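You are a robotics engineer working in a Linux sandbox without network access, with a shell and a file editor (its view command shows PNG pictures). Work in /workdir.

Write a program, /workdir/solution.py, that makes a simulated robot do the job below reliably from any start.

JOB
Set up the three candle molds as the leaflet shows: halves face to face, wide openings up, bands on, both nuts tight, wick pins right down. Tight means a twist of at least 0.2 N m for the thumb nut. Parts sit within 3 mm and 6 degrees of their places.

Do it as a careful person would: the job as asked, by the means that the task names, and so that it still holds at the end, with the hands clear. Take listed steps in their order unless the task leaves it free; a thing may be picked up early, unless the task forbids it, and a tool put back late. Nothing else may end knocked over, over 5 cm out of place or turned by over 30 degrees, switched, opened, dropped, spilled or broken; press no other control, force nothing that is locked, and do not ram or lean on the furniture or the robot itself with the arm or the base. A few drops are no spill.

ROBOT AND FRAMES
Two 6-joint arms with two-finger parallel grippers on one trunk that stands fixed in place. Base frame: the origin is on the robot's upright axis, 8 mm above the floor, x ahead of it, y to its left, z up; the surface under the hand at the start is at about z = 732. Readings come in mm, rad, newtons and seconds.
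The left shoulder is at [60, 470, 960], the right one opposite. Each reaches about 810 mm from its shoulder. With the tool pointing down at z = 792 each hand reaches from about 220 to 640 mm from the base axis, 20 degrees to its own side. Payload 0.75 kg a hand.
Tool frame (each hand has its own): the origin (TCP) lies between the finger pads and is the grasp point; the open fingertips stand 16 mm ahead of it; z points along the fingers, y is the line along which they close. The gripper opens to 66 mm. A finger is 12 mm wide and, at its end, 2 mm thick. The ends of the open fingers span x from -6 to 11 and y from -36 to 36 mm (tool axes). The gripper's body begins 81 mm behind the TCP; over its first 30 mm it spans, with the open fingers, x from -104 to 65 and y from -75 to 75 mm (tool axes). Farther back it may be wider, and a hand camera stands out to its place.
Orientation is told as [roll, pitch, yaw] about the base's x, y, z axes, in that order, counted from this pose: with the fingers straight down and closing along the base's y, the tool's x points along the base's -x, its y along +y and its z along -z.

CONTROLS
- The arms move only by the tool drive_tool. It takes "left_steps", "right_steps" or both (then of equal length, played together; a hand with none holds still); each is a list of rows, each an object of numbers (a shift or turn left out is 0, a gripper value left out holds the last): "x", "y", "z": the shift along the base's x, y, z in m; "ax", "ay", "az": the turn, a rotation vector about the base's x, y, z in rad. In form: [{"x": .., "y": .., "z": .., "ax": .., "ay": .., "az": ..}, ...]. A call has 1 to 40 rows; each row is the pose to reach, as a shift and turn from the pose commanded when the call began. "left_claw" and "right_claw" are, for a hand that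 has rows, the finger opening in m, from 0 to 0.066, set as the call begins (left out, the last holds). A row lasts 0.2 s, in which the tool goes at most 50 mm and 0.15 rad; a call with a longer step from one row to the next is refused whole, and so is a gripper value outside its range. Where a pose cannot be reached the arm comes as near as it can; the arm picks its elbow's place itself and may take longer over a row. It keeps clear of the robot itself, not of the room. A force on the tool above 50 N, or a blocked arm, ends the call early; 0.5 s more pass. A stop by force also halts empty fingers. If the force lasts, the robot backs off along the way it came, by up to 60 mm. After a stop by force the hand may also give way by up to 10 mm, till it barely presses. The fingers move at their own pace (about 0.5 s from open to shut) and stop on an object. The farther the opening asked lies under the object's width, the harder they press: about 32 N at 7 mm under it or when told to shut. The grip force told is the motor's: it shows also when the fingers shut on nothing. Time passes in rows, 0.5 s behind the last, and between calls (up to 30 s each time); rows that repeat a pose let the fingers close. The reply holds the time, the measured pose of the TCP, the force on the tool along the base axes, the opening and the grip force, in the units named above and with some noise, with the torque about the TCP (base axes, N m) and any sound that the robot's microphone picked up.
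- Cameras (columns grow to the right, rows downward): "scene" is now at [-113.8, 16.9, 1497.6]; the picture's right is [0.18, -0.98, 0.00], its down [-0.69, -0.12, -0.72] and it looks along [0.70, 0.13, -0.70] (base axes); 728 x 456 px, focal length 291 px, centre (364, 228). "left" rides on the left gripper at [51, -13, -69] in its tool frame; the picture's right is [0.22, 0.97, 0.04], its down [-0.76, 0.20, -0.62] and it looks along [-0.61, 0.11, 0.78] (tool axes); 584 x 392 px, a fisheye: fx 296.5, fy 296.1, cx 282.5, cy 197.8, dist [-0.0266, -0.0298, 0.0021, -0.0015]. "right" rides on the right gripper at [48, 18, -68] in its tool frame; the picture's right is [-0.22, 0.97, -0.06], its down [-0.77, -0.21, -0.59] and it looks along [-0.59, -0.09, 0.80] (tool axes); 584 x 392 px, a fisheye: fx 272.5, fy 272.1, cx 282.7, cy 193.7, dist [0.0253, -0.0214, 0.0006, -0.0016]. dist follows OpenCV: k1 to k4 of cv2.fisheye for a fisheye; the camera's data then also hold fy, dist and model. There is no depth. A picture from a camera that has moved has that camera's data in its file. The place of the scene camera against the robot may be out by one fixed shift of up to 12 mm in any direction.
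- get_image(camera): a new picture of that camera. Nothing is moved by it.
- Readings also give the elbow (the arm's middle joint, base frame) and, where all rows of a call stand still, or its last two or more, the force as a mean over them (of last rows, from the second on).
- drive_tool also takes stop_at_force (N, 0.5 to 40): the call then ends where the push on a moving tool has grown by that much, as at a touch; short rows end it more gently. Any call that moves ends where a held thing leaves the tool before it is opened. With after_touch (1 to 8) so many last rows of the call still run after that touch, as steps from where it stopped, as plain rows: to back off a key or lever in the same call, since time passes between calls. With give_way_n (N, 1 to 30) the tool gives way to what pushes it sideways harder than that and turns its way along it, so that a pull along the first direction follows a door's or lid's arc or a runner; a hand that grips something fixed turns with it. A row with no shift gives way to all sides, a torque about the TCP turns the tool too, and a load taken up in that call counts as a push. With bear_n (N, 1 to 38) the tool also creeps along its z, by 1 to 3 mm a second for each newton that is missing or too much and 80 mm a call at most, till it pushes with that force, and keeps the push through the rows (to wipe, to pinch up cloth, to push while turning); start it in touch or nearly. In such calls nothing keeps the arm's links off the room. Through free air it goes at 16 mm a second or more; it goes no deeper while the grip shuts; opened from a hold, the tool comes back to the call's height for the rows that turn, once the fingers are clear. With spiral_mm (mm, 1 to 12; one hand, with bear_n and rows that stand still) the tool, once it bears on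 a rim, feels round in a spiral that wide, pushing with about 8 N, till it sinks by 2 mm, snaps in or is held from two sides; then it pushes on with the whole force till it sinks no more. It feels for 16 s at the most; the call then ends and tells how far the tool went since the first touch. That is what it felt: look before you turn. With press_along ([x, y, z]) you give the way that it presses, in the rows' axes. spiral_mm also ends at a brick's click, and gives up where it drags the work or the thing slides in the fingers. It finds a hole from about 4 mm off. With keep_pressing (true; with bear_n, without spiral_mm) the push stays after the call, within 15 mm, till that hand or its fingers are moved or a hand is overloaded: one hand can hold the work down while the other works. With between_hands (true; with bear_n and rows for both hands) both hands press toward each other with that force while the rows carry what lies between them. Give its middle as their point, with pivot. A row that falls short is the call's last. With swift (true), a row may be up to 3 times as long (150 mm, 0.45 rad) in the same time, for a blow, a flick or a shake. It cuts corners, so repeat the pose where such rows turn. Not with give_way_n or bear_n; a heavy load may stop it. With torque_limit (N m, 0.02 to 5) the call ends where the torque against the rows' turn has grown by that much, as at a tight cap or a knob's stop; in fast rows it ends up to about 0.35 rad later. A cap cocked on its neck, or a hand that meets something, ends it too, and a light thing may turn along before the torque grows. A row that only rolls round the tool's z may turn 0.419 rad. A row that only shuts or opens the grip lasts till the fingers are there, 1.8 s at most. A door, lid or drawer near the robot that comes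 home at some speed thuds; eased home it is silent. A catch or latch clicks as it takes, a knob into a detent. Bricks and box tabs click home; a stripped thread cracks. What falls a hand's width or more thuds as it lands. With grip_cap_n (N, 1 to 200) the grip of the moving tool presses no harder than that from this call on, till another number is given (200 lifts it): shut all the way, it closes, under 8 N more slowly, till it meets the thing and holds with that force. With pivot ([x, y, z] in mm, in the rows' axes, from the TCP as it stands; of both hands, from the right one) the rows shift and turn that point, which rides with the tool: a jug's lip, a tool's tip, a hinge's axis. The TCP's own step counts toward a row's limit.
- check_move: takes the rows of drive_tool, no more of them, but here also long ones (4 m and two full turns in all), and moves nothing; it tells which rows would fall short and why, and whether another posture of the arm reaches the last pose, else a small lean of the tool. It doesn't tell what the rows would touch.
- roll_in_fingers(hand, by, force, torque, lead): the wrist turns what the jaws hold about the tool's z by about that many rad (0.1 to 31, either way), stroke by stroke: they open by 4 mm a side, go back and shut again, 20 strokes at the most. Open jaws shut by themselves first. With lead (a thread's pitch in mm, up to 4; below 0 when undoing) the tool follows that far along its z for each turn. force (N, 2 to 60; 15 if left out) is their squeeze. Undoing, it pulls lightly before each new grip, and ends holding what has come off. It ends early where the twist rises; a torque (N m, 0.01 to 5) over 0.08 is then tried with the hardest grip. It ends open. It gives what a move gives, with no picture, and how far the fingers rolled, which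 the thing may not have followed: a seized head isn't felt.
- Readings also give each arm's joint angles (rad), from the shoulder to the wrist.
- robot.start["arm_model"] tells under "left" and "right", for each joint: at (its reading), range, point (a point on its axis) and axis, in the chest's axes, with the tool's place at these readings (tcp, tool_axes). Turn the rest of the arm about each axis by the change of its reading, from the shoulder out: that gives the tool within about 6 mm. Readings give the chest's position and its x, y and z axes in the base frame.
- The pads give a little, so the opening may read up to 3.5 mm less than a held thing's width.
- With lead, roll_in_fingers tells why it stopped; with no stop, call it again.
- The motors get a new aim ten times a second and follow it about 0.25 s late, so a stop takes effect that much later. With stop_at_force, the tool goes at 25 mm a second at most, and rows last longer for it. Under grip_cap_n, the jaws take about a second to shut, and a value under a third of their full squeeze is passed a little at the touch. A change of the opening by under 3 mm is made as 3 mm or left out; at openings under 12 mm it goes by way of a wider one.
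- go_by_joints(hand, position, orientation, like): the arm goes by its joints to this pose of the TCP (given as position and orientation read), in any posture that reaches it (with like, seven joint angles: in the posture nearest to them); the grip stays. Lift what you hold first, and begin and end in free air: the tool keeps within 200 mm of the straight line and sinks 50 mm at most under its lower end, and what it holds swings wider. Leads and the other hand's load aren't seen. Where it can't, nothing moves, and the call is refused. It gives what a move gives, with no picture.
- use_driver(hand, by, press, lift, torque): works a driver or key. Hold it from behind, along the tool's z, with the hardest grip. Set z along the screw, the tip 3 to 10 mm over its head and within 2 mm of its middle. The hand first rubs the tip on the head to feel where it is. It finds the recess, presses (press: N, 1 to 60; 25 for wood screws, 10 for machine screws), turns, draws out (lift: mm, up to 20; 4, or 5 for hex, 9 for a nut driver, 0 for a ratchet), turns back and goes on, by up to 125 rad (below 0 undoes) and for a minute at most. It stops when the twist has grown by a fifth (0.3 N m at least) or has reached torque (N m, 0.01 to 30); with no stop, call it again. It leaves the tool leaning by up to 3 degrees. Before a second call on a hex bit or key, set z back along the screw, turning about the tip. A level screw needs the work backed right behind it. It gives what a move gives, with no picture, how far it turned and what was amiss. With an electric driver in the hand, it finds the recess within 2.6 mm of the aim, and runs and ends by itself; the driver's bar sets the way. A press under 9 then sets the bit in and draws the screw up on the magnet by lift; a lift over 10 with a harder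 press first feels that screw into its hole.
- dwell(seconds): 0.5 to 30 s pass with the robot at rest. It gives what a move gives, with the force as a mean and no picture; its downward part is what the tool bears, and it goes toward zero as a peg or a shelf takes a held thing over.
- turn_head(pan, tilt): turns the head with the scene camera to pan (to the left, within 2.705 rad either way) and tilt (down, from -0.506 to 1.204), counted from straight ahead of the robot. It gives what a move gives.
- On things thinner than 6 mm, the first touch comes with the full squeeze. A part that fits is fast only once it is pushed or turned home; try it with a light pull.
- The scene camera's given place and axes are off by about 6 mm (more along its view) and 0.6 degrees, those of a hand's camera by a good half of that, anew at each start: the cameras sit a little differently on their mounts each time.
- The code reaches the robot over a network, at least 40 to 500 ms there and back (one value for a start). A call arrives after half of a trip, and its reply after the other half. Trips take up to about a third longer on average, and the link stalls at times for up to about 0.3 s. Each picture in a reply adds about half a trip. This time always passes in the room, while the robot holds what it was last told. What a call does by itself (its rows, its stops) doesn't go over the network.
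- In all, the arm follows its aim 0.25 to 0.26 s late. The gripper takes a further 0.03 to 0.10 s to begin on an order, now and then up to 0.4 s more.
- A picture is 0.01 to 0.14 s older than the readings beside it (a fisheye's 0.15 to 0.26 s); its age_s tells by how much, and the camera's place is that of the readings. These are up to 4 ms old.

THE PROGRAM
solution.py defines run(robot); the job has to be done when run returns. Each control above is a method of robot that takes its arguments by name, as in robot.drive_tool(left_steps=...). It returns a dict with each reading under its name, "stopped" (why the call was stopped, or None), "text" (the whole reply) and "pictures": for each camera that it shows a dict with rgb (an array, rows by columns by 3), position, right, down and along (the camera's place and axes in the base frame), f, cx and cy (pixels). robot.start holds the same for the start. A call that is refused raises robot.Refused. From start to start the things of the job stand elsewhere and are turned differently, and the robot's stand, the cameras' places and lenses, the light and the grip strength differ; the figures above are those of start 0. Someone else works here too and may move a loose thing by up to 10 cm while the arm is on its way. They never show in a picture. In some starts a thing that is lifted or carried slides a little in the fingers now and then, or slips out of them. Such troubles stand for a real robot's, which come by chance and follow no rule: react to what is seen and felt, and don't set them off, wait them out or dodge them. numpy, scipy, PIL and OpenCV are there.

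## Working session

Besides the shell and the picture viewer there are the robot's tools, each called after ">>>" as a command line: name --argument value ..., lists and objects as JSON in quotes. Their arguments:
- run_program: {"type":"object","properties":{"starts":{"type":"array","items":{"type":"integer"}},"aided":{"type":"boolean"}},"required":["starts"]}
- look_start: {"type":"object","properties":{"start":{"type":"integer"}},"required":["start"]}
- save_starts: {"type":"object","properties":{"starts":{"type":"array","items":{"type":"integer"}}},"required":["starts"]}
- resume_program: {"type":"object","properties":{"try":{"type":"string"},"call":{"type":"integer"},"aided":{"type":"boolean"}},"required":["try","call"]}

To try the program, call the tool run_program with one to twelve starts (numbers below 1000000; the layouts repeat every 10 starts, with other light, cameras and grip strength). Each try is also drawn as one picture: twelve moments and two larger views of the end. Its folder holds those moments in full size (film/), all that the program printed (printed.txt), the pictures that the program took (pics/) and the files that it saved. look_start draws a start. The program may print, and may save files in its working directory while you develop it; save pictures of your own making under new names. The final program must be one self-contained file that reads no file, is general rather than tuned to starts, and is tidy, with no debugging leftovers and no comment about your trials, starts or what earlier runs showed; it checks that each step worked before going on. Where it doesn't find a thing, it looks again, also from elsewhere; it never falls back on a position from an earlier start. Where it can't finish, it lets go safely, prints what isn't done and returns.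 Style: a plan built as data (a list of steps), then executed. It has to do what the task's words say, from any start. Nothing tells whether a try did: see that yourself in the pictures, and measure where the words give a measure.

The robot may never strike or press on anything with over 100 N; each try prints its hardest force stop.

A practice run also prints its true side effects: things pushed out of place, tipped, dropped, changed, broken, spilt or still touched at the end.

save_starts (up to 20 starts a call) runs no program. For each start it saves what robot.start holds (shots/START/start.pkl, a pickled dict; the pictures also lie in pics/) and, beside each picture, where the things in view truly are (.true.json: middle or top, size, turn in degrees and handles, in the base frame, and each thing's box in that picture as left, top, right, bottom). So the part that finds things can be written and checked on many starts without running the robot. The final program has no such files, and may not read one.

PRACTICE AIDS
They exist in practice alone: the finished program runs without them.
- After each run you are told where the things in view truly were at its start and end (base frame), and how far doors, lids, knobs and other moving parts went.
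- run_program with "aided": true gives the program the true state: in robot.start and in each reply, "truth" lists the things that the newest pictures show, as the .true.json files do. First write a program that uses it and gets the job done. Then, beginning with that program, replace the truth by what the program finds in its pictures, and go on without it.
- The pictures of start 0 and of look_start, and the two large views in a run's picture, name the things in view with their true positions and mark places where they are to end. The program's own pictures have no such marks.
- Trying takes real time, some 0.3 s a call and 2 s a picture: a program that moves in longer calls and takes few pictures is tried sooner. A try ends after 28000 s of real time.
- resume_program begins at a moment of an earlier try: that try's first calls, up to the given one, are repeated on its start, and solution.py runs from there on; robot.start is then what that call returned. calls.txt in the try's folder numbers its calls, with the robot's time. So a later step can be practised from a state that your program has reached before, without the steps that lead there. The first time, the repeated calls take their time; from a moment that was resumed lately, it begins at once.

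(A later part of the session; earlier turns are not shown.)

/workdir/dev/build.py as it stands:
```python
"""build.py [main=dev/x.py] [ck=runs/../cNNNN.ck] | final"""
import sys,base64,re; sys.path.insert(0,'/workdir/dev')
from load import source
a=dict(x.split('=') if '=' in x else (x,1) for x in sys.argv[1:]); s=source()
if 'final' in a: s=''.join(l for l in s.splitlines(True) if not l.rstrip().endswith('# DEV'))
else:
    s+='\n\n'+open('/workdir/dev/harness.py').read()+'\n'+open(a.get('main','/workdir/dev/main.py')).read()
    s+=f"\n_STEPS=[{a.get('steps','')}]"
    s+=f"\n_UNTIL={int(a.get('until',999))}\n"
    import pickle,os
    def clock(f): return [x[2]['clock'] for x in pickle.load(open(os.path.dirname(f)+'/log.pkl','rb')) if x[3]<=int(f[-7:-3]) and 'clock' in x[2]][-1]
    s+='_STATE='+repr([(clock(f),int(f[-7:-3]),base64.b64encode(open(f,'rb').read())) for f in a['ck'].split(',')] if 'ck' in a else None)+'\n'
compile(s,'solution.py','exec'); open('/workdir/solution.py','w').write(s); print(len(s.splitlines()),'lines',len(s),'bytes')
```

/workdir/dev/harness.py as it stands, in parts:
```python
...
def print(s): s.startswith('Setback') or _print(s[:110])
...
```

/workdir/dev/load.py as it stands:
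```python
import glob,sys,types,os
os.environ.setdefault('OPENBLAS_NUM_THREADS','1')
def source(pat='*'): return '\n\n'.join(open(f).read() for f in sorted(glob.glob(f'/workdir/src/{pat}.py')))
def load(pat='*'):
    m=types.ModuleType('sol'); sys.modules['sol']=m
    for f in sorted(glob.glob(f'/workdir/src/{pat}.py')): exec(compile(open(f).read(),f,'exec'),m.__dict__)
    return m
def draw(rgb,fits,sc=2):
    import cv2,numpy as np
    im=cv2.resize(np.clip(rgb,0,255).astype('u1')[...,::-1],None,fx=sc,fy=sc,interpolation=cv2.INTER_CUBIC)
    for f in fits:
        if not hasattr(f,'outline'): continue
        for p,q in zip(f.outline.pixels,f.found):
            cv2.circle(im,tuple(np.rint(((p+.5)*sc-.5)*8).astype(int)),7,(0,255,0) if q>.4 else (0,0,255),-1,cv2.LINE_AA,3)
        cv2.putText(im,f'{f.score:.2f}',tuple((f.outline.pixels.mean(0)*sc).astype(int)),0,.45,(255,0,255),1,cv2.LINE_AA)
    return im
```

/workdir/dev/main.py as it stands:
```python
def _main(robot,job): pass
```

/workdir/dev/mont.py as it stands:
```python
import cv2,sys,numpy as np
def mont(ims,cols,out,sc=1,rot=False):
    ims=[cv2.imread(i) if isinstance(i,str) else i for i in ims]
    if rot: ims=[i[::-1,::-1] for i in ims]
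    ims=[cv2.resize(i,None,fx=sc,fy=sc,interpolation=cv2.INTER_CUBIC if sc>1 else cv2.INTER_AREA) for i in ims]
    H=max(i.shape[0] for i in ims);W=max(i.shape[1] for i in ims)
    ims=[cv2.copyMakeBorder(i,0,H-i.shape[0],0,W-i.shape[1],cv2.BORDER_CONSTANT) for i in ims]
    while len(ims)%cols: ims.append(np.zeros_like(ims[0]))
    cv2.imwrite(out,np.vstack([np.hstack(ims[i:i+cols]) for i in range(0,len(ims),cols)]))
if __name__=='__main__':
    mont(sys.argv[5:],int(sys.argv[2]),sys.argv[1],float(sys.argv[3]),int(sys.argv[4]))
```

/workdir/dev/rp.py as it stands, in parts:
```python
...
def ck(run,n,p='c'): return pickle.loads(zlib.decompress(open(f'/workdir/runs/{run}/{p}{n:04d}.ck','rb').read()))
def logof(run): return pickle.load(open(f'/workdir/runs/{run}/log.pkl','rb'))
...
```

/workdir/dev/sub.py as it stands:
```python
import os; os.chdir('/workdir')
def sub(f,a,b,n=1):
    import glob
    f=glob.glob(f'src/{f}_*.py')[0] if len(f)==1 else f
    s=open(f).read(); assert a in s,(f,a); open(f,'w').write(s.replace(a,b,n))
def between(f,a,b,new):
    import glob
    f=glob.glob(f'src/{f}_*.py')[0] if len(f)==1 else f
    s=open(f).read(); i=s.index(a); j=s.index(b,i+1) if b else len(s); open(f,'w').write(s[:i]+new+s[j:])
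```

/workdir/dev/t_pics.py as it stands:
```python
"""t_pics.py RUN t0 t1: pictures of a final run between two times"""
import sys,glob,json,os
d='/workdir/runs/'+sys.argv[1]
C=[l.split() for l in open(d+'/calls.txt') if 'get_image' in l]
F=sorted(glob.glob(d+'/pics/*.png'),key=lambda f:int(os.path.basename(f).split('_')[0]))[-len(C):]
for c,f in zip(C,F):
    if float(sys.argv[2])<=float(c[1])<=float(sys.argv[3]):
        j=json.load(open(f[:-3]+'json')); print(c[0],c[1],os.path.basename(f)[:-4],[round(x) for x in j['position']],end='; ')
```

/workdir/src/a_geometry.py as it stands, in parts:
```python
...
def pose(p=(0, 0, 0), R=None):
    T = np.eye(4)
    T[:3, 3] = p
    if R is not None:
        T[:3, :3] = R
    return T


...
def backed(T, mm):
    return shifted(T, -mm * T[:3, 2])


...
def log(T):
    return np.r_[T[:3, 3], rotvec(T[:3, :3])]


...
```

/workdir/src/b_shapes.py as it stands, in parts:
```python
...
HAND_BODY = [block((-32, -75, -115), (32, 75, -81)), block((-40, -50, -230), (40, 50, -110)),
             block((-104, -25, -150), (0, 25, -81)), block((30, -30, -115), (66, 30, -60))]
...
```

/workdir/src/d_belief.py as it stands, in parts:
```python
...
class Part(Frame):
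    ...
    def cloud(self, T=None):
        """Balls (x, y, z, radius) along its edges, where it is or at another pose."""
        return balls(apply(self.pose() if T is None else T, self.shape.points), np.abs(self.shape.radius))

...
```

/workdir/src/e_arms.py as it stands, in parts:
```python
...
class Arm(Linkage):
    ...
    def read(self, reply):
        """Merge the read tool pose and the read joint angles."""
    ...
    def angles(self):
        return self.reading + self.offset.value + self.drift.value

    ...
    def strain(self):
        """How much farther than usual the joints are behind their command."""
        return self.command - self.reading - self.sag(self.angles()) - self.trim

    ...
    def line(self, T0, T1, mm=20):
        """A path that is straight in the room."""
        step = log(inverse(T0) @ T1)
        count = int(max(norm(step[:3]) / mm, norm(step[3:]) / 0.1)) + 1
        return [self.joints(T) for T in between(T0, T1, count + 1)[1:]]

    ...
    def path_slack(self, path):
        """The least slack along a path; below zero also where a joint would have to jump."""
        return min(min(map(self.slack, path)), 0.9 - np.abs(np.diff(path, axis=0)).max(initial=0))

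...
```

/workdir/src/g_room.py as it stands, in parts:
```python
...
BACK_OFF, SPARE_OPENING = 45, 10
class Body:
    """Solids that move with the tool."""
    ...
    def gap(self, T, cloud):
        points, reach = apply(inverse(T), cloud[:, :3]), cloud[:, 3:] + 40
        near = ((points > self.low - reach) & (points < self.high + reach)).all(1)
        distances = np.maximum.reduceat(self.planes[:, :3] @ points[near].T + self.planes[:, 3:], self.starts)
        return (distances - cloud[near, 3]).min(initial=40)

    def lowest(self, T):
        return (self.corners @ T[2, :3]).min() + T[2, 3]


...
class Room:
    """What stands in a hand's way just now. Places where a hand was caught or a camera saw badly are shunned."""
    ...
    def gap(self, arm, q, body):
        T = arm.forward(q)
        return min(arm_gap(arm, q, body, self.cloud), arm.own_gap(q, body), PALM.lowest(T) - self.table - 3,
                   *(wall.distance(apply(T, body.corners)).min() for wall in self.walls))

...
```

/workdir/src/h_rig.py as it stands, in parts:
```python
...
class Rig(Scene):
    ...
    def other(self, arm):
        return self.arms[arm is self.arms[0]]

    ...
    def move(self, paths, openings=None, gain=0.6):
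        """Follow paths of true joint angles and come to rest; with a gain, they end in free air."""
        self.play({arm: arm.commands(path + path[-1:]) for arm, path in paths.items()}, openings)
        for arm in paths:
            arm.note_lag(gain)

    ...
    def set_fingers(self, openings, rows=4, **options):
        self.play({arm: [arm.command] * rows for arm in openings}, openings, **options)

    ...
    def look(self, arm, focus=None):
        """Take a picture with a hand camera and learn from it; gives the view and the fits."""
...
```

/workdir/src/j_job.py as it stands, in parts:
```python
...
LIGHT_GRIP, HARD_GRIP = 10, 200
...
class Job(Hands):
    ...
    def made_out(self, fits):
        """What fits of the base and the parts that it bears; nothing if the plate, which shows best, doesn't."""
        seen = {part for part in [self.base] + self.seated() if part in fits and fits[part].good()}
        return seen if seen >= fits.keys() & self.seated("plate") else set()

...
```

View /workdir/v/a.jpg

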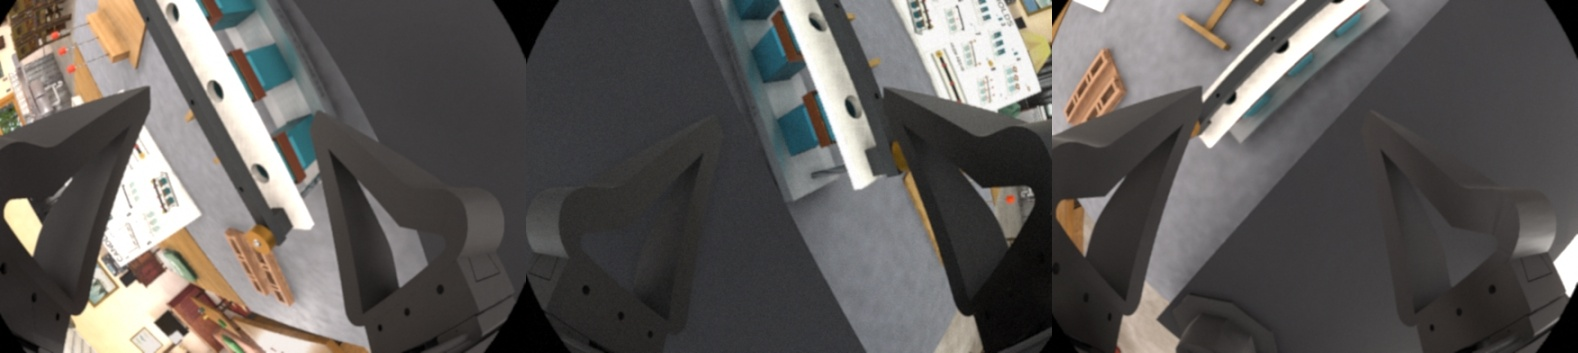

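```bash
cd /workdir && python3 - <<'E'
import sys; sys.path.insert(0,'dev')
from sub import sub
sub('j',"""        if plate not in job.made_out(job.look(arm, plate)[1]):""","""        if not job.made_out(job.look(arm, plate)[1]):""")
sub('j',"""    def recover(self, setbacks):""",'''    def ease_off(self, arm):
        """Open an empty hand and draw it back from anything that is between its fingers."""
        self.set_fingers({arm: max(arm.opening + SPARE_OPENING, 30)}, grip_cap_n=HARD_GRIP)
        room, body = Room(self, (), self.other(arm)), self.body(arm)
        path = [arm.angles()] + arm.line(arm.pose(), backed(arm.pose(), BACK_OFF), 8)
        if room.gap(arm, path[0], body) < min(room.gap(arm, path[-1], body), 10) and arm.path_slack(path) > 0:
            self.move({arm: path[1:]})

    def recover(self, setbacks):''')
sub('j',"""                self.set_fingers({arm: max(arm.opening + SPARE_OPENING, 30)}, grip_cap_n=HARD_GRIP)
            elif not self.check_load""","""                self.ease_off(arm)
            elif not self.check_load""")
E
python3 dev/build.py until=11
```

```text
2842 lines 142881 bytes
```

View /workdir/runs/047_start106/film.png

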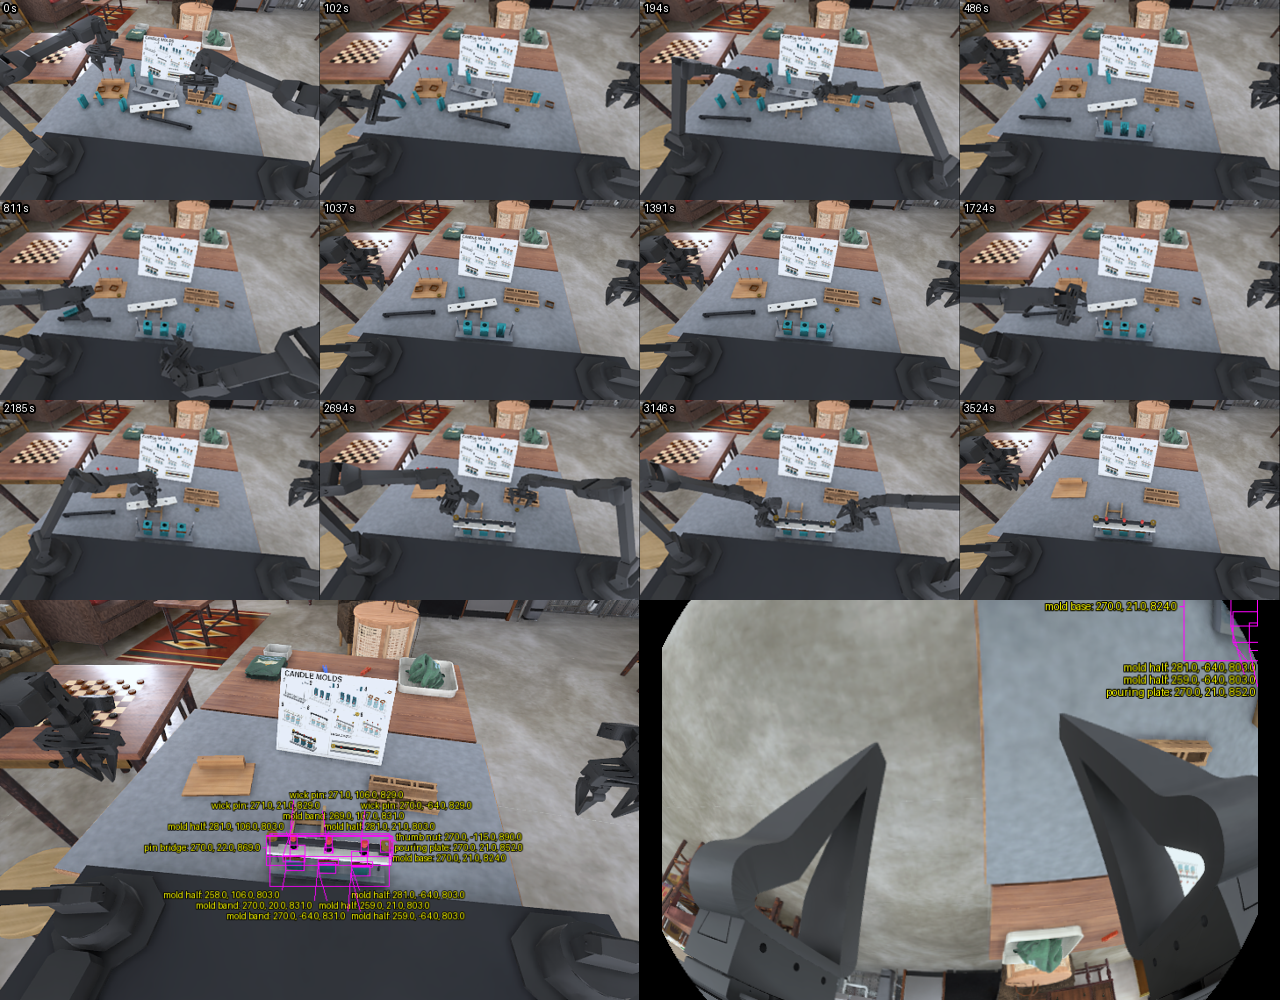

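```bash
cd /workdir && python3 dev/t_pics.py 047_start104 80 420; echo; echo; python3 dev/t_pics.py 047_start106 950 1500
```

```text
24 81.2 031_right [314, -263, 1044]; 26 85.2 033_left [196, 453, 1050]; 29 95.7 038_scene [-117, 9, 1491]; 31 106.2 041_left [169, 14, 980]; 33 115.5 044_scene [-117, 9, 1491]; 35 121.4 046_left [272, 104, 874]; 40 128.7 052_left [273, 106, 855]; 41 129.6 053_left [273, 106, 855]; 44 137.7 058_right [242, -50, 1192]; 45 138.5 059_left [273, 106, 855]; 49 154.2 064_left [405, 682, 858]; 55 166.4 071_scene [-117, 9, 1491]; 58 183.2 075_left [410, 291, 839]; 59 183.6 076_right [430, 7, 797]; 71 218.0 091_left [362, 181, 978]; 74 236.1 095_right [372, 127, 982]; 76 245.5 098_scene [-117, 9, 1491]; 78 251.2 100_left [380, 207, 1039]; 81 262.4 104_right [348, -215, 1040]; 84 275.7 107_left [412, 306, 898]; 85 276.1 108_right [442, 14, 922]; 100 315.4 126_left [360, 184, 969]; 103 333.1 130_right [368, 132, 961]; 105 342.3 133_scene [-117, 9, 1491]; 108 358.6 136_left [427, 299, 837]; 109 359.0 137_right [420, 18, 806]; 126 397.9 156_left [364, 181, 978]; 129 416.2 160_right [374, 122, 981]; 

344 953.2 389_right [87, 18, 994]; 346 956.3 391_left [195, 372, 1065]; 348 969.9 393_left [366, 484, 916]; 350 975.2 395_left [501, 539, 886]; 353 990.4 398_scene [-118, 9, 1490]; 355 997.3 400_left [441, 458, 841]; 360 1003.9 405_left [431, 478, 842]; 362 1010.0 407_left [458, 160, 837]; 369 1023.0 414_left [475, 192, 923]; 371 1029.3 416_left [538, 363, 930]; 373 1037.3 418_scene [-118, 9, 1490]; 375 1044.9 420_left [487, 167, 887]; 381 1053.0 426_left [486, 169, 875]; 383 1059.5 428_left [456, 557, 873]; 389 1071.8 434_left [443, 556, 922]; 391 1078.1 436_left [382, 726, 927]; 393 1087.0 438_scene [-118, 9, 1490]; 395 1092.3 440_left [515, 602, 897]; 400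 1099.3 445_left [509, 599, 886]; 402 1107.0 447_left [399, 544, 817]; 408 1122.7 453_left [358, 467, 953]; 410 1130.9 455_left [487, 364, 904]; 416 1139.0 461_left [480, 383, 902]; 418 1145.5 464_left [162, -81, 902]; 420 1150.5 466_right [281, -273, 884]; 438 1176.7 484_left [152, -78, 911]; 440 1183.2 486_right [427, -393, 910]; 442 1190.7 488_right [534, -362, 893]; 446 1196.0 492_left [92, 13, 997]; 449 1207.4 496_right [96, -40, 1001]; 451 1218.6 498_right [392, -390, 946]; 454 1229.2 501_right [250, -484, 940]; 456 1239.4 503_left [484, 485, 921]; 458 1246.4 505_left [568, 530, 900]; 462 1256.1 509_left [109, 75, 997]; 466 1273.5 514_right [81, 20, 994]; 468 1281.3 516_left [483, 487, 922]; 470 1288.0 518_left [570, 528, 901]; 476 1295.8 524_left [576, 504, 891]; 479 1310.4 527_left [283, 108, 969]; 489 1323.4 537_left [283, 138, 970]; 491 1330.3 539_left [540, 470, 920]; 493 1336.2 541_left [594, 421, 895]; 501 1352.5 550_left [106, 73, 995]; 504 1366.1 553_right [81, 19, 993]; 506 1373.8 555_left [498, 445, 910]; 509 1390.7 558_scene [-118, 9, 1490]; 511 1396.3 560_left [539, 415, 886]; 515 1406.7 564_left [102, 21, 997]; 518 1423.5 567_right [81, 18, 993]; 520 1431.0 569_left [548, 328, 915]; 523 1447.0 572_scene [-118, 9, 1490]; 525 1452.6 574_left [545, 440, 882]; 529 1462.7 578_left [60, 97, 1052]; 531 1472.9 580_left [113, 78, 998]; 535 1490.9 584_right [80, 22, 993]; 537 1498.5 586_left [445, 644, 943]; 
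```

```bash
cd /workdir && python3 dev/t_pics.py 047_start106 780 955; P=runs/047_start104/pics; python3 dev/mont.py v/a.jpg 3 0.8 0 $P/044_scene.png $P/046_left.png $P/052_left.png $P/058_right.png $P/064_left.png $P/071_scene.png; echo; awk '$1>=35 && $1<=50 {printf "%s:%s:%s ", $1,$2,substr($4,1,1)}' runs/047_start104/calls.txt
```

```text
299 789.0 341_left [103, 21, 998]; 302 805.7 344_right [78, 15, 984]; 304 811.6 347_left [288, 440, 1060]; 306 818.9 349_left [288, 638, 917]; 308 824.3 351_left [285, 525, 915]; 311 838.4 354_scene [-118, 9, 1490]; 313 845.3 356_left [253, 677, 833]; 320 863.4 363_left [98, 22, 1000]; 323 880.2 366_right [83, 20, 989]; 325 885.2 369_left [281, 546, 918]; 327 890.8 371_left [399, 453, 890]; 330 905.2 374_scene [-118, 9, 1490]; 332 911.4 376_left [290, 694, 835]; 339 928.4 383_left [55, 99, 1056]; 341 936.6 385_left [102, 22, 995]; 344 953.2 389_right [87, 18, 994]; 
35:121.4:g 36:123.0:d 37:125.1:d 38:126.8:d 39:128.5:d 40:128.7:g 41:129.6:g 42:131.3:d 43:137.5:d 44:137.7:g 45:138.5:g 46:144.2:d 47:153.0:d 48:154.0:d 49:154.2:g 50:156.1:d 
```

View /workdir/v/a.jpg

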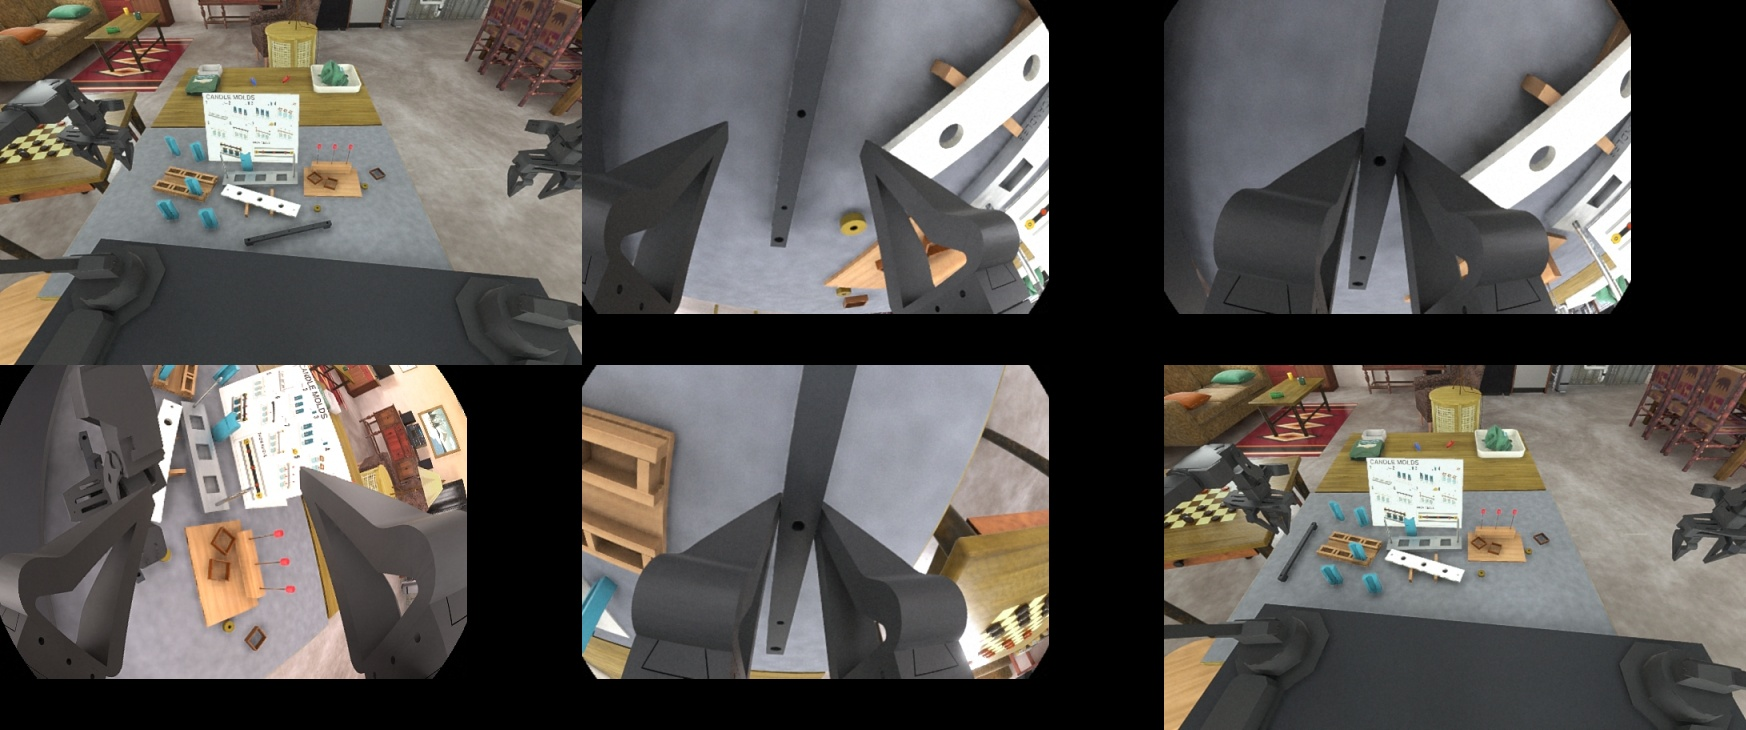

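```bash
cd /workdir && P=runs/047_start106/pics; python3 dev/mont.py v/a.jpg 3 0.9 0 $P/354_scene.png $P/356_left.png $P/374_scene.png $P/376_left.png $P/398_scene.png $P/400_left.png; for n in 356 376 400; do cat $P/${n}_left.json | tr -d ' \n' | cut -c1-135; echo; done; sed -n '/^# One finger/,/^def hand_solids/p' src/b_shapes.py; awk '$1>=313 && $1<=320 {printf "%s:%s:%s ", $1,$2,substr($4,1,1)}' runs/047_start106/calls.txt
```

```text
{"position":[253.1,676.6,833.3],"right":[0.5386,0.823,-0.181],"down":[0.3697,-0.0377,0.9284],"along":[0.7572,-0.5669,-0.3245],"f":288.0

{"position":[290.3,694.0,835.1],"right":[0.6951,0.6956,-0.1814],"down":[0.3576,-0.1157,0.9267],"along":[0.6236,-0.709,-0.3292],"f":288.

{"position":[440.6,457.8,841.3],"right":[-0.7831,-0.6053,-0.1421],"down":[-0.364,0.2609,0.8941],"along":[-0.5042,0.7519,-0.4246],"f":28

# One finger in the tool frame, y counted outward from the edge with which it grips.
TIP = np.array([3.2, 0.0, 15.25])
FINGER = (
    [(8.1, 0, 15.25), (-1.7, 0, 15.25), (8.1, 2.1, 15.25), (-1.7, 2.1, 15.25), (19.3, 5.5, -40), (19.3, 26.3, -40),
     (-26.5, 6.9, -54), (-21.5, 26.3, -40), (-21, 7, -81), (-21, 27, -81), (21, 7, -81), (21, 27, -81)],
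    [(x, y, z) for y in (6, 27) for x, z in ((19, -38), (26, -44), (28.5, -51), (26, -58), (19, -61))],
)
FINGERS = [(side, Solid(np.array(piece) * (1, side, 1))) for side in (-1, 1) for piece in FINGER]
HAND_BODY = [block((-32, -75, -115), (32, 75, -81)), block((-40, -50, -230), (40, 50, -110)),
             block((-104, -25, -150), (0, 25, -81)), block((30, -30, -115), (66, 30, -60))]

# The robot's trunk, and the slab on which its arms stand.
TRUNK = block((-400, -150, 600), (-150, 150, 1600))
SLAB = block((-300, -650, 600), (186, 650, 833))
SLAB_EDGE = balls(np.linspace((186, -650, 833), (186, 650, 833), 130), 0)


def hand_solids(opening):
313:845.3:g 314:846.6:d 315:849.1:d 316:850.7:d 317:852.1:d 318:861.1:d 319:863.3:d 320:863.4:g 
```

View /workdir/v/a.jpg

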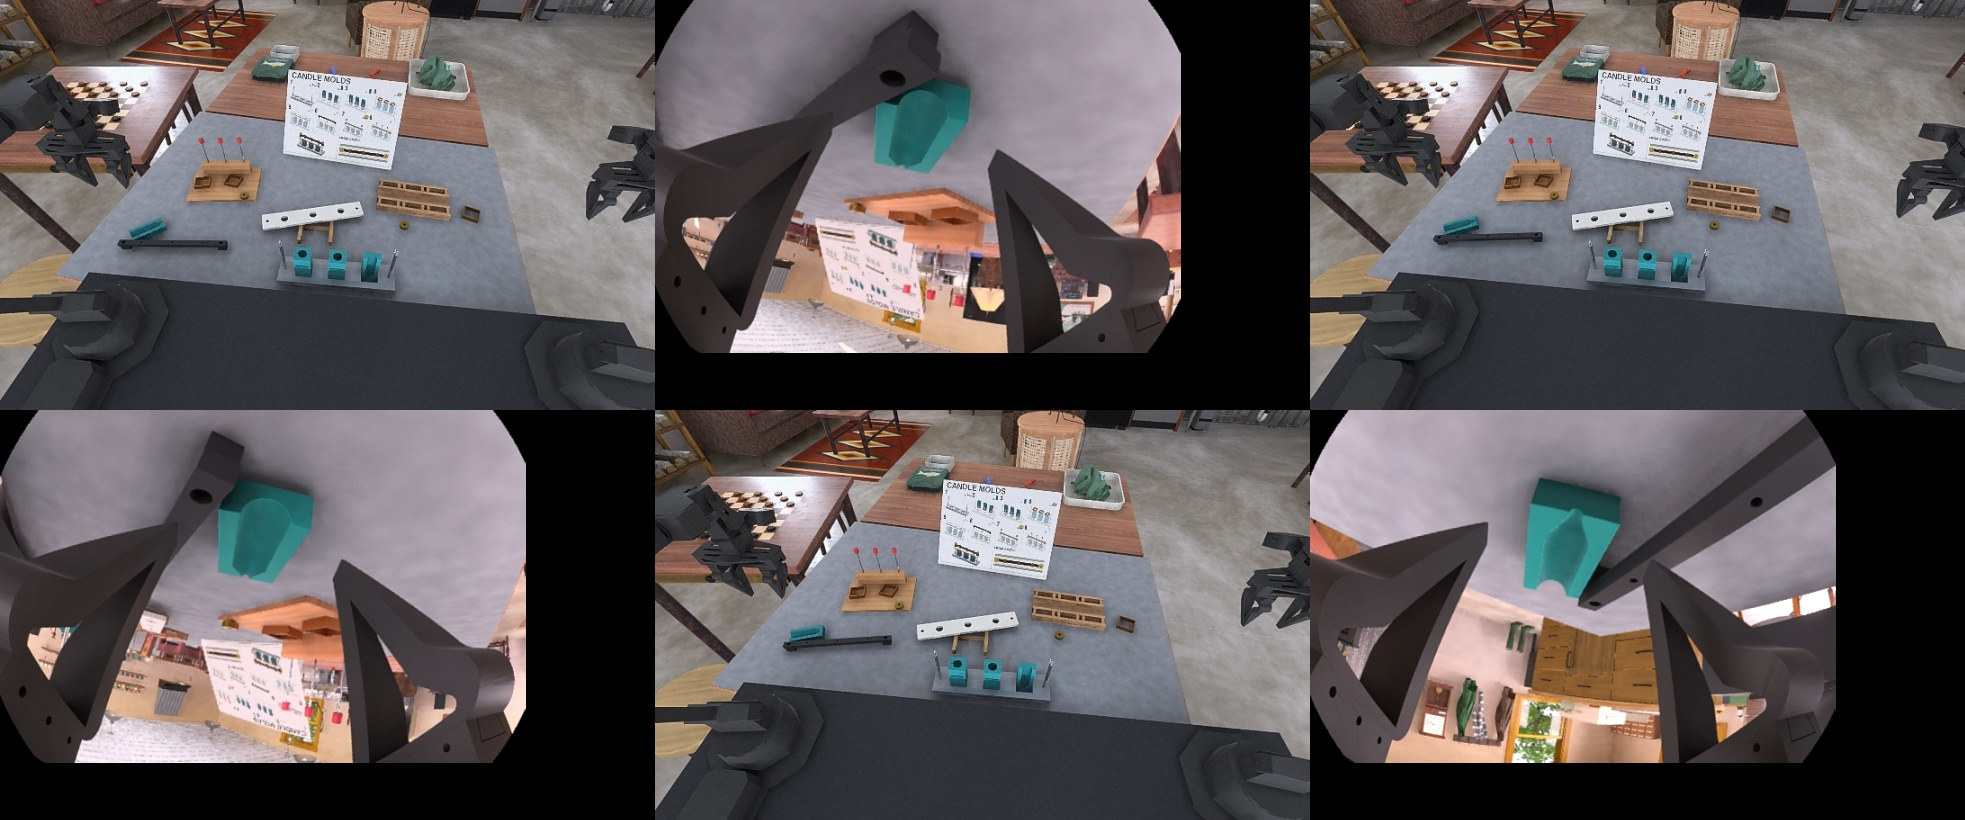

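```bash
cd /workdir && cat > dev/t_palm.py <<'E'
from rp import *
import re,os
out=[]; CAM=Body(HAND_BODY[3:])
for d in sorted(glob.glob('/workdir/runs/0[34]*')):
    run=os.path.basename(d)
    try: L=open(d+'/trace.txt').read().split('\n'); log={x[3]:x for x in logof(run)}
    except Exception: continue
    cur=None
    for l in L:
        if ' pick ' in l: cur=l if 'camera below' in l and ' pin ' not in l else None; last=None
        elif cur and '  look' in l: last=int(l.split()[0])
        elif cur and last and ('  width' in l or 'reach miss' in l or 'TEXT' in l):
            n=int(l.split()[0])
            try:
                j=ck(run,last,'l'); arm=j.arms[' right ' in cur]; arm.read(log[n][2]); T=arm.pose()
                cl=np.vstack([p.cloud() for p in j.parts if p.trust>1])
                out.append((round(min(CAM.lowest(T)-j.kit.table,CAM.gap(T,cl)),1),round(CAM.lowest(T)-j.kit.table,1),run,cur.split()[3],cur.split('lean')[1][:3],l[:60]))
            except Exception as e: pass
            cur=None
out.sort()
for o in out[:30]: print(*o)
print(len(out))
E
cd dev && python3 t_palm.py
```

```text
4.6 99.8 034_start66 half  35 238 641s   width 19.40 of 20.10
4.9 4.9 044_start87 nut  50 654 1673s   width 28.60 of 30.07
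5.7 95.8 033_start56 half  35 261 684s   reach miss [3.9 2.3 4.1] attempt 1 [1.1 1.7 3.2 5
6.5 6.5 034_start69 nut  50 740 1866s   width 25.00 of 27.72
7.6 106.7 037_start76 half  35 247 718s   reach miss [-5.3 0.1 -4.4] attempt 2 [0.5 3.0 -4.
8.5 107.2 041_start87 half  32 226 663s   width 44.10 of 45.08
8.7 41.7 037_start73 plate  35 361 941s   width 52.00 of 52.92
8.8 100.2 046_start93 half  32 87 268s   width 41.70 of 42.85
9.1 42.0 033_start53 plate  35 388 937s   width 52.30 of 52.93
9.2 9.2 046_start95 nut  51 856 2458s   width 23.40 of 26.19
9.4 98.3 034_start63 half  32 111 343s   width 41.60 of 42.75
9.4 100.6 037_start73 half  32 82 265s   width 41.90 of 42.75
9.7 9.7 030_start43 half  48 348 863s   width 43.30 of 42.83
9.7 41.3 046_start93 plate  35 414 1107s   width 52.20 of 53.05
9.9 43.0 034_start63 plate  35 388 991s   width 52.20 of 52.90
9.9 100.2 030_start43 half  32 85 259s   width 41.80 of 42.89
10.0 107.7 044_start87 half  32 241 660s   width 44.10 of 45.03
10.2 107.8 046_start97 half  32 202 570s   width 43.80 of 45.04
10.3 43.8 030_start43 plate  35 515 1267s   width 52.20 of 53.03
10.5 119.2 037_start77 half  25 147 440s   width 44.30 of 45.12
10.7 99.7 033_start53 half  32 86 252s   width 41.70 of 42.83
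11.2 35.5 033_start57 half  35 366 917s   width 44.20 of 44.97
11.4 102.5 033_start58 half  32 130 444s   width 42.60 of 43.59
12.0 96.0 030_start45 half  32 243 613s   width 38.40 of 39.33
12.0 102.8 037_start78 half  32 122 384s   width 42.30 of 43.58
12.0 103.8 030_start48 half  32 170 570s   width 42.60 of 43.58
12.2 102.3 034_start68 half  32 131 387s   width 42.60 of 43.49
12.5 31.3 030_start43 half  35 391 994s   width 41.70 of 42.84
12.5 118.9 034_start67 half  25 150 441s   width 44.20 of 45.13
14.8 14.8 030_start43 half  48 327 800s   reach miss [-6.8 -1.9 -2.6] attempt 0 [1.1 0.3 -2
689
```

```bash
cd /workdir && python3 - <<'E'
import sys; sys.path.insert(0,'dev')
from sub import sub
sub('h',"""                arm.command = arm.command - arm.strain()
""","""                arm.command = arm.command - arm.strain()
                self.snags.append(arm.pose())
""")
E
P=runs/047_start106/pics; python3 dev/mont.py v/a.jpg 4 0.8 0 $P/486_right.png $P/488_right.png $P/498_right.png $P/501_right.png $P/503_left.png $P/505_left.png $P/539_left.png $P/541_left.png $P/555_left.png $P/560_left.png $P/569_left.png $P/574_left.png
```

```text
(no output)
```

View /workdir/v/a.jpg

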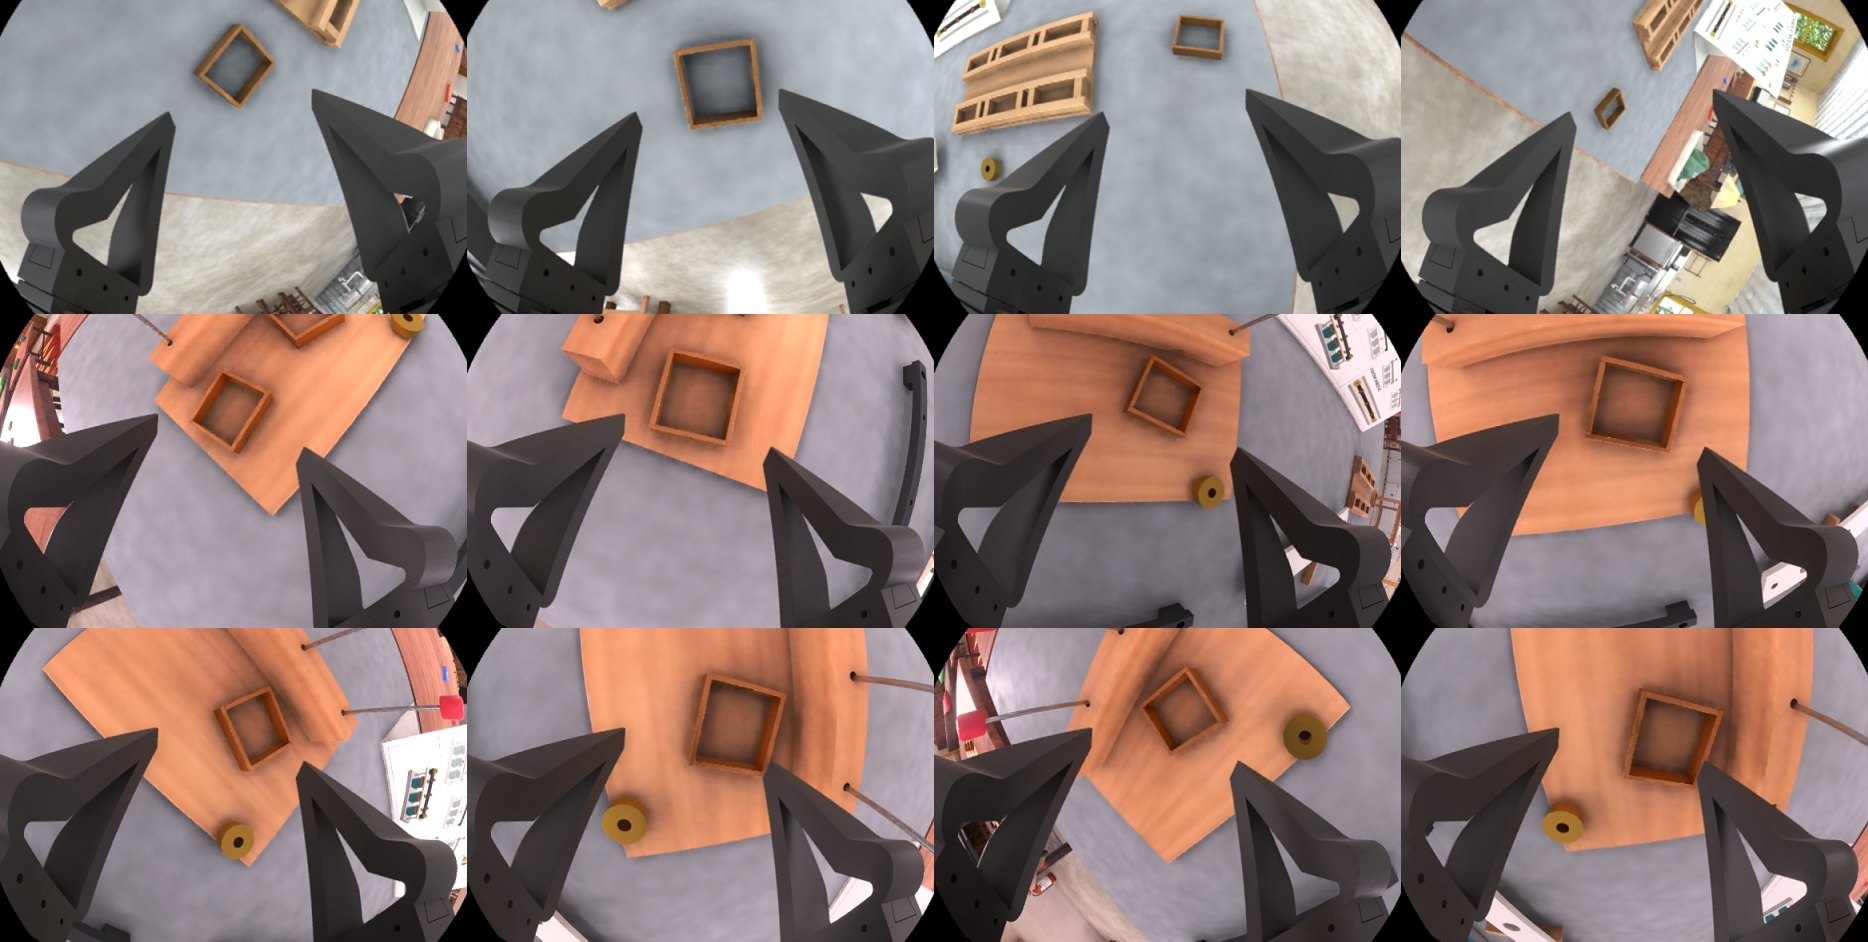

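```bash
cd /workdir && python3 dev/build.py until=11
```

```text
2843 lines 142927 bytes
```

>>> run_program --starts '[102,106,108]' --aided true

```text
start 102: the program ran to its end; ended at 1151 s after 469 calls; force stops 0; side effects: none; picture: runs/049_start102/film.png
truly, at the start (base frame, mm): mold base middle [549.0, -9.0, 814.0], turned -86.0 degrees; mold half middle [262.0, 206.0, 784.0], turned 0.0 degrees; mold half middle [416.0, 225.0, 784.0], turned 128.0 degrees; mold half middle [429.0, 415.0, 784.0], turned -92.0 degrees; mold half middle [719.0, 194.0, 784.0], turned 141.0 degrees; mold half middle [709.0, 273.0, 784.0], turned -76.0 degrees; mold half middle [281.0, 93.0, 784.0], turned -101.0 degrees; mold band middle [523.0, -273.0, 754.0], turned 32.0 degrees; wick pin middle [595.0, -290.0, 817.0], turned -88.0 degrees; mold band middle [526.0, -359.0, 754.0], turned 78.0 degrees; wick pin middle [597.0, -352.0, 817.0], turned -88.0 degrees; mold band middle [495.0, -447.0, 754.0], turned 122.0 degrees; wick pin middle [598.0, -413.0, 817.0], turned -88.0 degrees; pouring plate middle [456.0, 26.0, 764.0], turned 105.0 degrees; pin bridge middle [364.0, -127.0, 757.0], turned -100.0 degrees; thumb nut middle [477.0, -305.0, 754.0], turned 95.0 degrees
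truly, at the end (base frame, mm): mold base middle [268.0, 19.0, 814.0], turned -91.0 degrees; mold half middle [256.0, -68.0, 793.0], turned 89.0 degrees; mold half middle [279.0, 19.0, 793.0], turned -91.0 degrees; mold half middle [278.0, -68.0, 793.0], turned -91.0 degrees; mold half middle [256.0, 19.0, 793.0], turned 89.0 degrees; mold half middle [258.0, 106.0, 793.0], turned 89.0 degrees; mold half middle [281.0, 106.0, 793.0], turned -91.0 degrees; mold band middle [266.0, -67.0, 821.0], turned -90.0 degrees; wick pin middle [595.0, -290.0, 817.0], turned -88.0 degrees; mold band middle [267.0, 19.0, 821.0], turned -91.0 degrees; wick pin middle [597.0, -352.0, 817.0], turned -88.0 degrees; mold band middle [270.0, 106.0, 821.0], turned 89.0 degrees; wick pin middle [598.0, -413.0, 817.0], turned -88.0 degrees; pouring plate middle [455.0, 26.0, 764.0], turned 102.0 degrees; pin bridge middle [374.0, -442.0, 752.0], turned -36.0 degrees; thumb nut middle [477.0, -305.0, 754.0], turned 95.0 degrees

start 106: the program ran to its end; ended at 1248 s after 455 calls; force stops 0; side effects: none; picture: runs/049_start106/film.png
truly, at the start (base frame, mm): mold base middle [579.0, 121.0, 824.0], turned -104.0 degrees; mold half middle [455.0, 451.0, 795.0], turned -137.0 degrees; mold half middle [421.0, 292.0, 795.0], turned -24.0 degrees; mold half middle [519.0, -278.0, 803.0], turned -95.0 degrees; mold half middle [418.0, 542.0, 795.0], turned 173.0 degrees; mold half middle [683.0, 165.0, 795.0], turned 31.0 degrees; mold half middle [762.0, 317.0, 795.0], turned -13.0 degrees; mold band middle [564.0, 494.0, 765.0], turned -76.0 degrees; mold band middle [583.0, 392.0, 765.0], turned -100.0 degrees; wick pin middle [635.0, 426.0, 827.0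], turned -83.0 degrees; mold band middle [521.0, -383.0, 757.0], turned -110.0 degrees; wick pin middle [642.0, 366.0, 827.0], turned -83.0 degrees; pouring plate middle [451.0, 104.0, 775.0], turned 106.0 degrees; pin bridge middle [349.0, 27.0, 767.0], turned -98.0 degrees; thumb nut middle [453.0, -172.0, 757.0], turned -177.0 degrees; thumb nut middle [517.0, 337.0, 765.0], turned -20.0 degrees
truly, at the end (base frame, mm): mold base middle [270.0, 16.0, 824.0], turned -89.0 degrees; mold half middle [282.0, 15.0, 803.0], turned -89.0 degrees; mold half middle [281.0, 101.0, 803.0], turned -89.0 degrees; mold half middle [283.0, -70.0, 803.0], turned -89.0 degrees; mold half middle [259.0, 100.0, 803.0], turned 91.0 degrees; mold half middle [259.0, 15.0, 803.0], turned 91.0 degrees; mold half middle [261.0, -71.0, 803.0], turned 91.0 degrees; mold band middle [270.0, 14.0, 831.0], turned 91.0 degrees; wick pin middle [622.0, 484.0, 827.0], turned -83.0 degrees; mold band middle [272.0, -71.0, 831.0], turned 91.0 degrees; wick pin middle [630.0, 425.0, 827.0], turned -83.0 degrees; mold band middle [270.0, 100.0, 831.0], turned -89.0 degrees; wick pin middle [641.0, 365.0, 827.0], turned -83.0 degrees; pouring plate middle [451.0, 104.0, 775.0], turned 107.0 degrees; pin bridge middle [319.0, 474.0, 763.0], turned 78.0 degrees; thumb nut middle [453.0, -172.0, 757.0], turned -177.0 degrees

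start 108: the program ran to its end; ended at 1206 s after 501 calls; force stops 0; side effects: the hand isn't clear of mould half2; picture: runs/049_start108/film.png
truly, at the start (base frame, mm): mold base middle [635.0, 86.0, 822.0], turned 90.0 degrees; mold half middle [613.0, 574.0, 792.0], turned 164.0 degrees; mold half middle [768.0, 416.0, 792.0], turned -89.0 degrees; mold half middle [414.0, 198.0, 792.0], turned -94.0 degrees; mold half middle [681.0, 377.0, 792.0], turned -103.0 degrees; mold half middle [410.0, 309.0, 792.0], turned -110.0 degrees; mold half middle [400.0, 374.0, 792.0], turned 167.0 degrees; mold band middle [575.0, -164.0, 761.0], turned 147.0 degrees; wick pin middle [672.0, -176.0, 825.0], turned -91.0 degrees; mold band middle [610.0, -258.0, 761.0], turned 95.0 degrees; wick pin middle [672.0, -238.0, 825.0], turned -91.0 degrees; mold band middle [561.0, -346.0, 761.0], turned 94.0 degrees; wick pin middle [671.0, -300.0, 825.0], turned -91.0 degrees; pouring plate middle [485.0, 83.0, 771.0], turned -83.0 degrees; pin bridge middle [364.0, -50.0, 759.0], turned -86.0 degrees; thumb nut middle [550.0, -216.0, 761.0], turned -112.0 degrees
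truly, at the end (base frame, mm): mold base middle [267.0, 14.0, 822.0], turned 89.0 degrees; mold half middle [278.0, -74.0, 800.0], turned -91.0 degrees; mold half middle [255.0, -74.0, 800.0], turned 89.0 degrees; mold half middle [279.0, 14.0, 800.0], turned -91.0 degrees; mold half middle [256.0, 14.0, 800.0], turned 89.0 degrees; mold half middle [256.0, 102.0, 800.0], turned 89.0 degrees; mold half middle [279.0, 102.0, 800.0], turned -91.0 degrees; mold band middle [266.0, -73.0, 829.0], turned 90.0 degrees; wick pin middle [673.0, -176.0, 825.0], turned -91.0 degrees; mold band middle [267.0, 15.0, 829.0], turned 89.0 degrees; wick pin middle [672.0, -238.0, 825.0], turned -91.0 degrees; mold band middle [269.0, 103.0, 829.0], turned 89.0 degrees; wick pin middle [671.0, -300.0, 825.0], turned -91.0 degrees; pouring plate middle [485.0, 83.0, 771.0], turned -83.0 degrees; pin bridge middle [430.0, -435.0, 759.0], turned 180.0 degrees; thumb nut middle [550.0, -216.0, 761.0], turned -112.0 degrees
```

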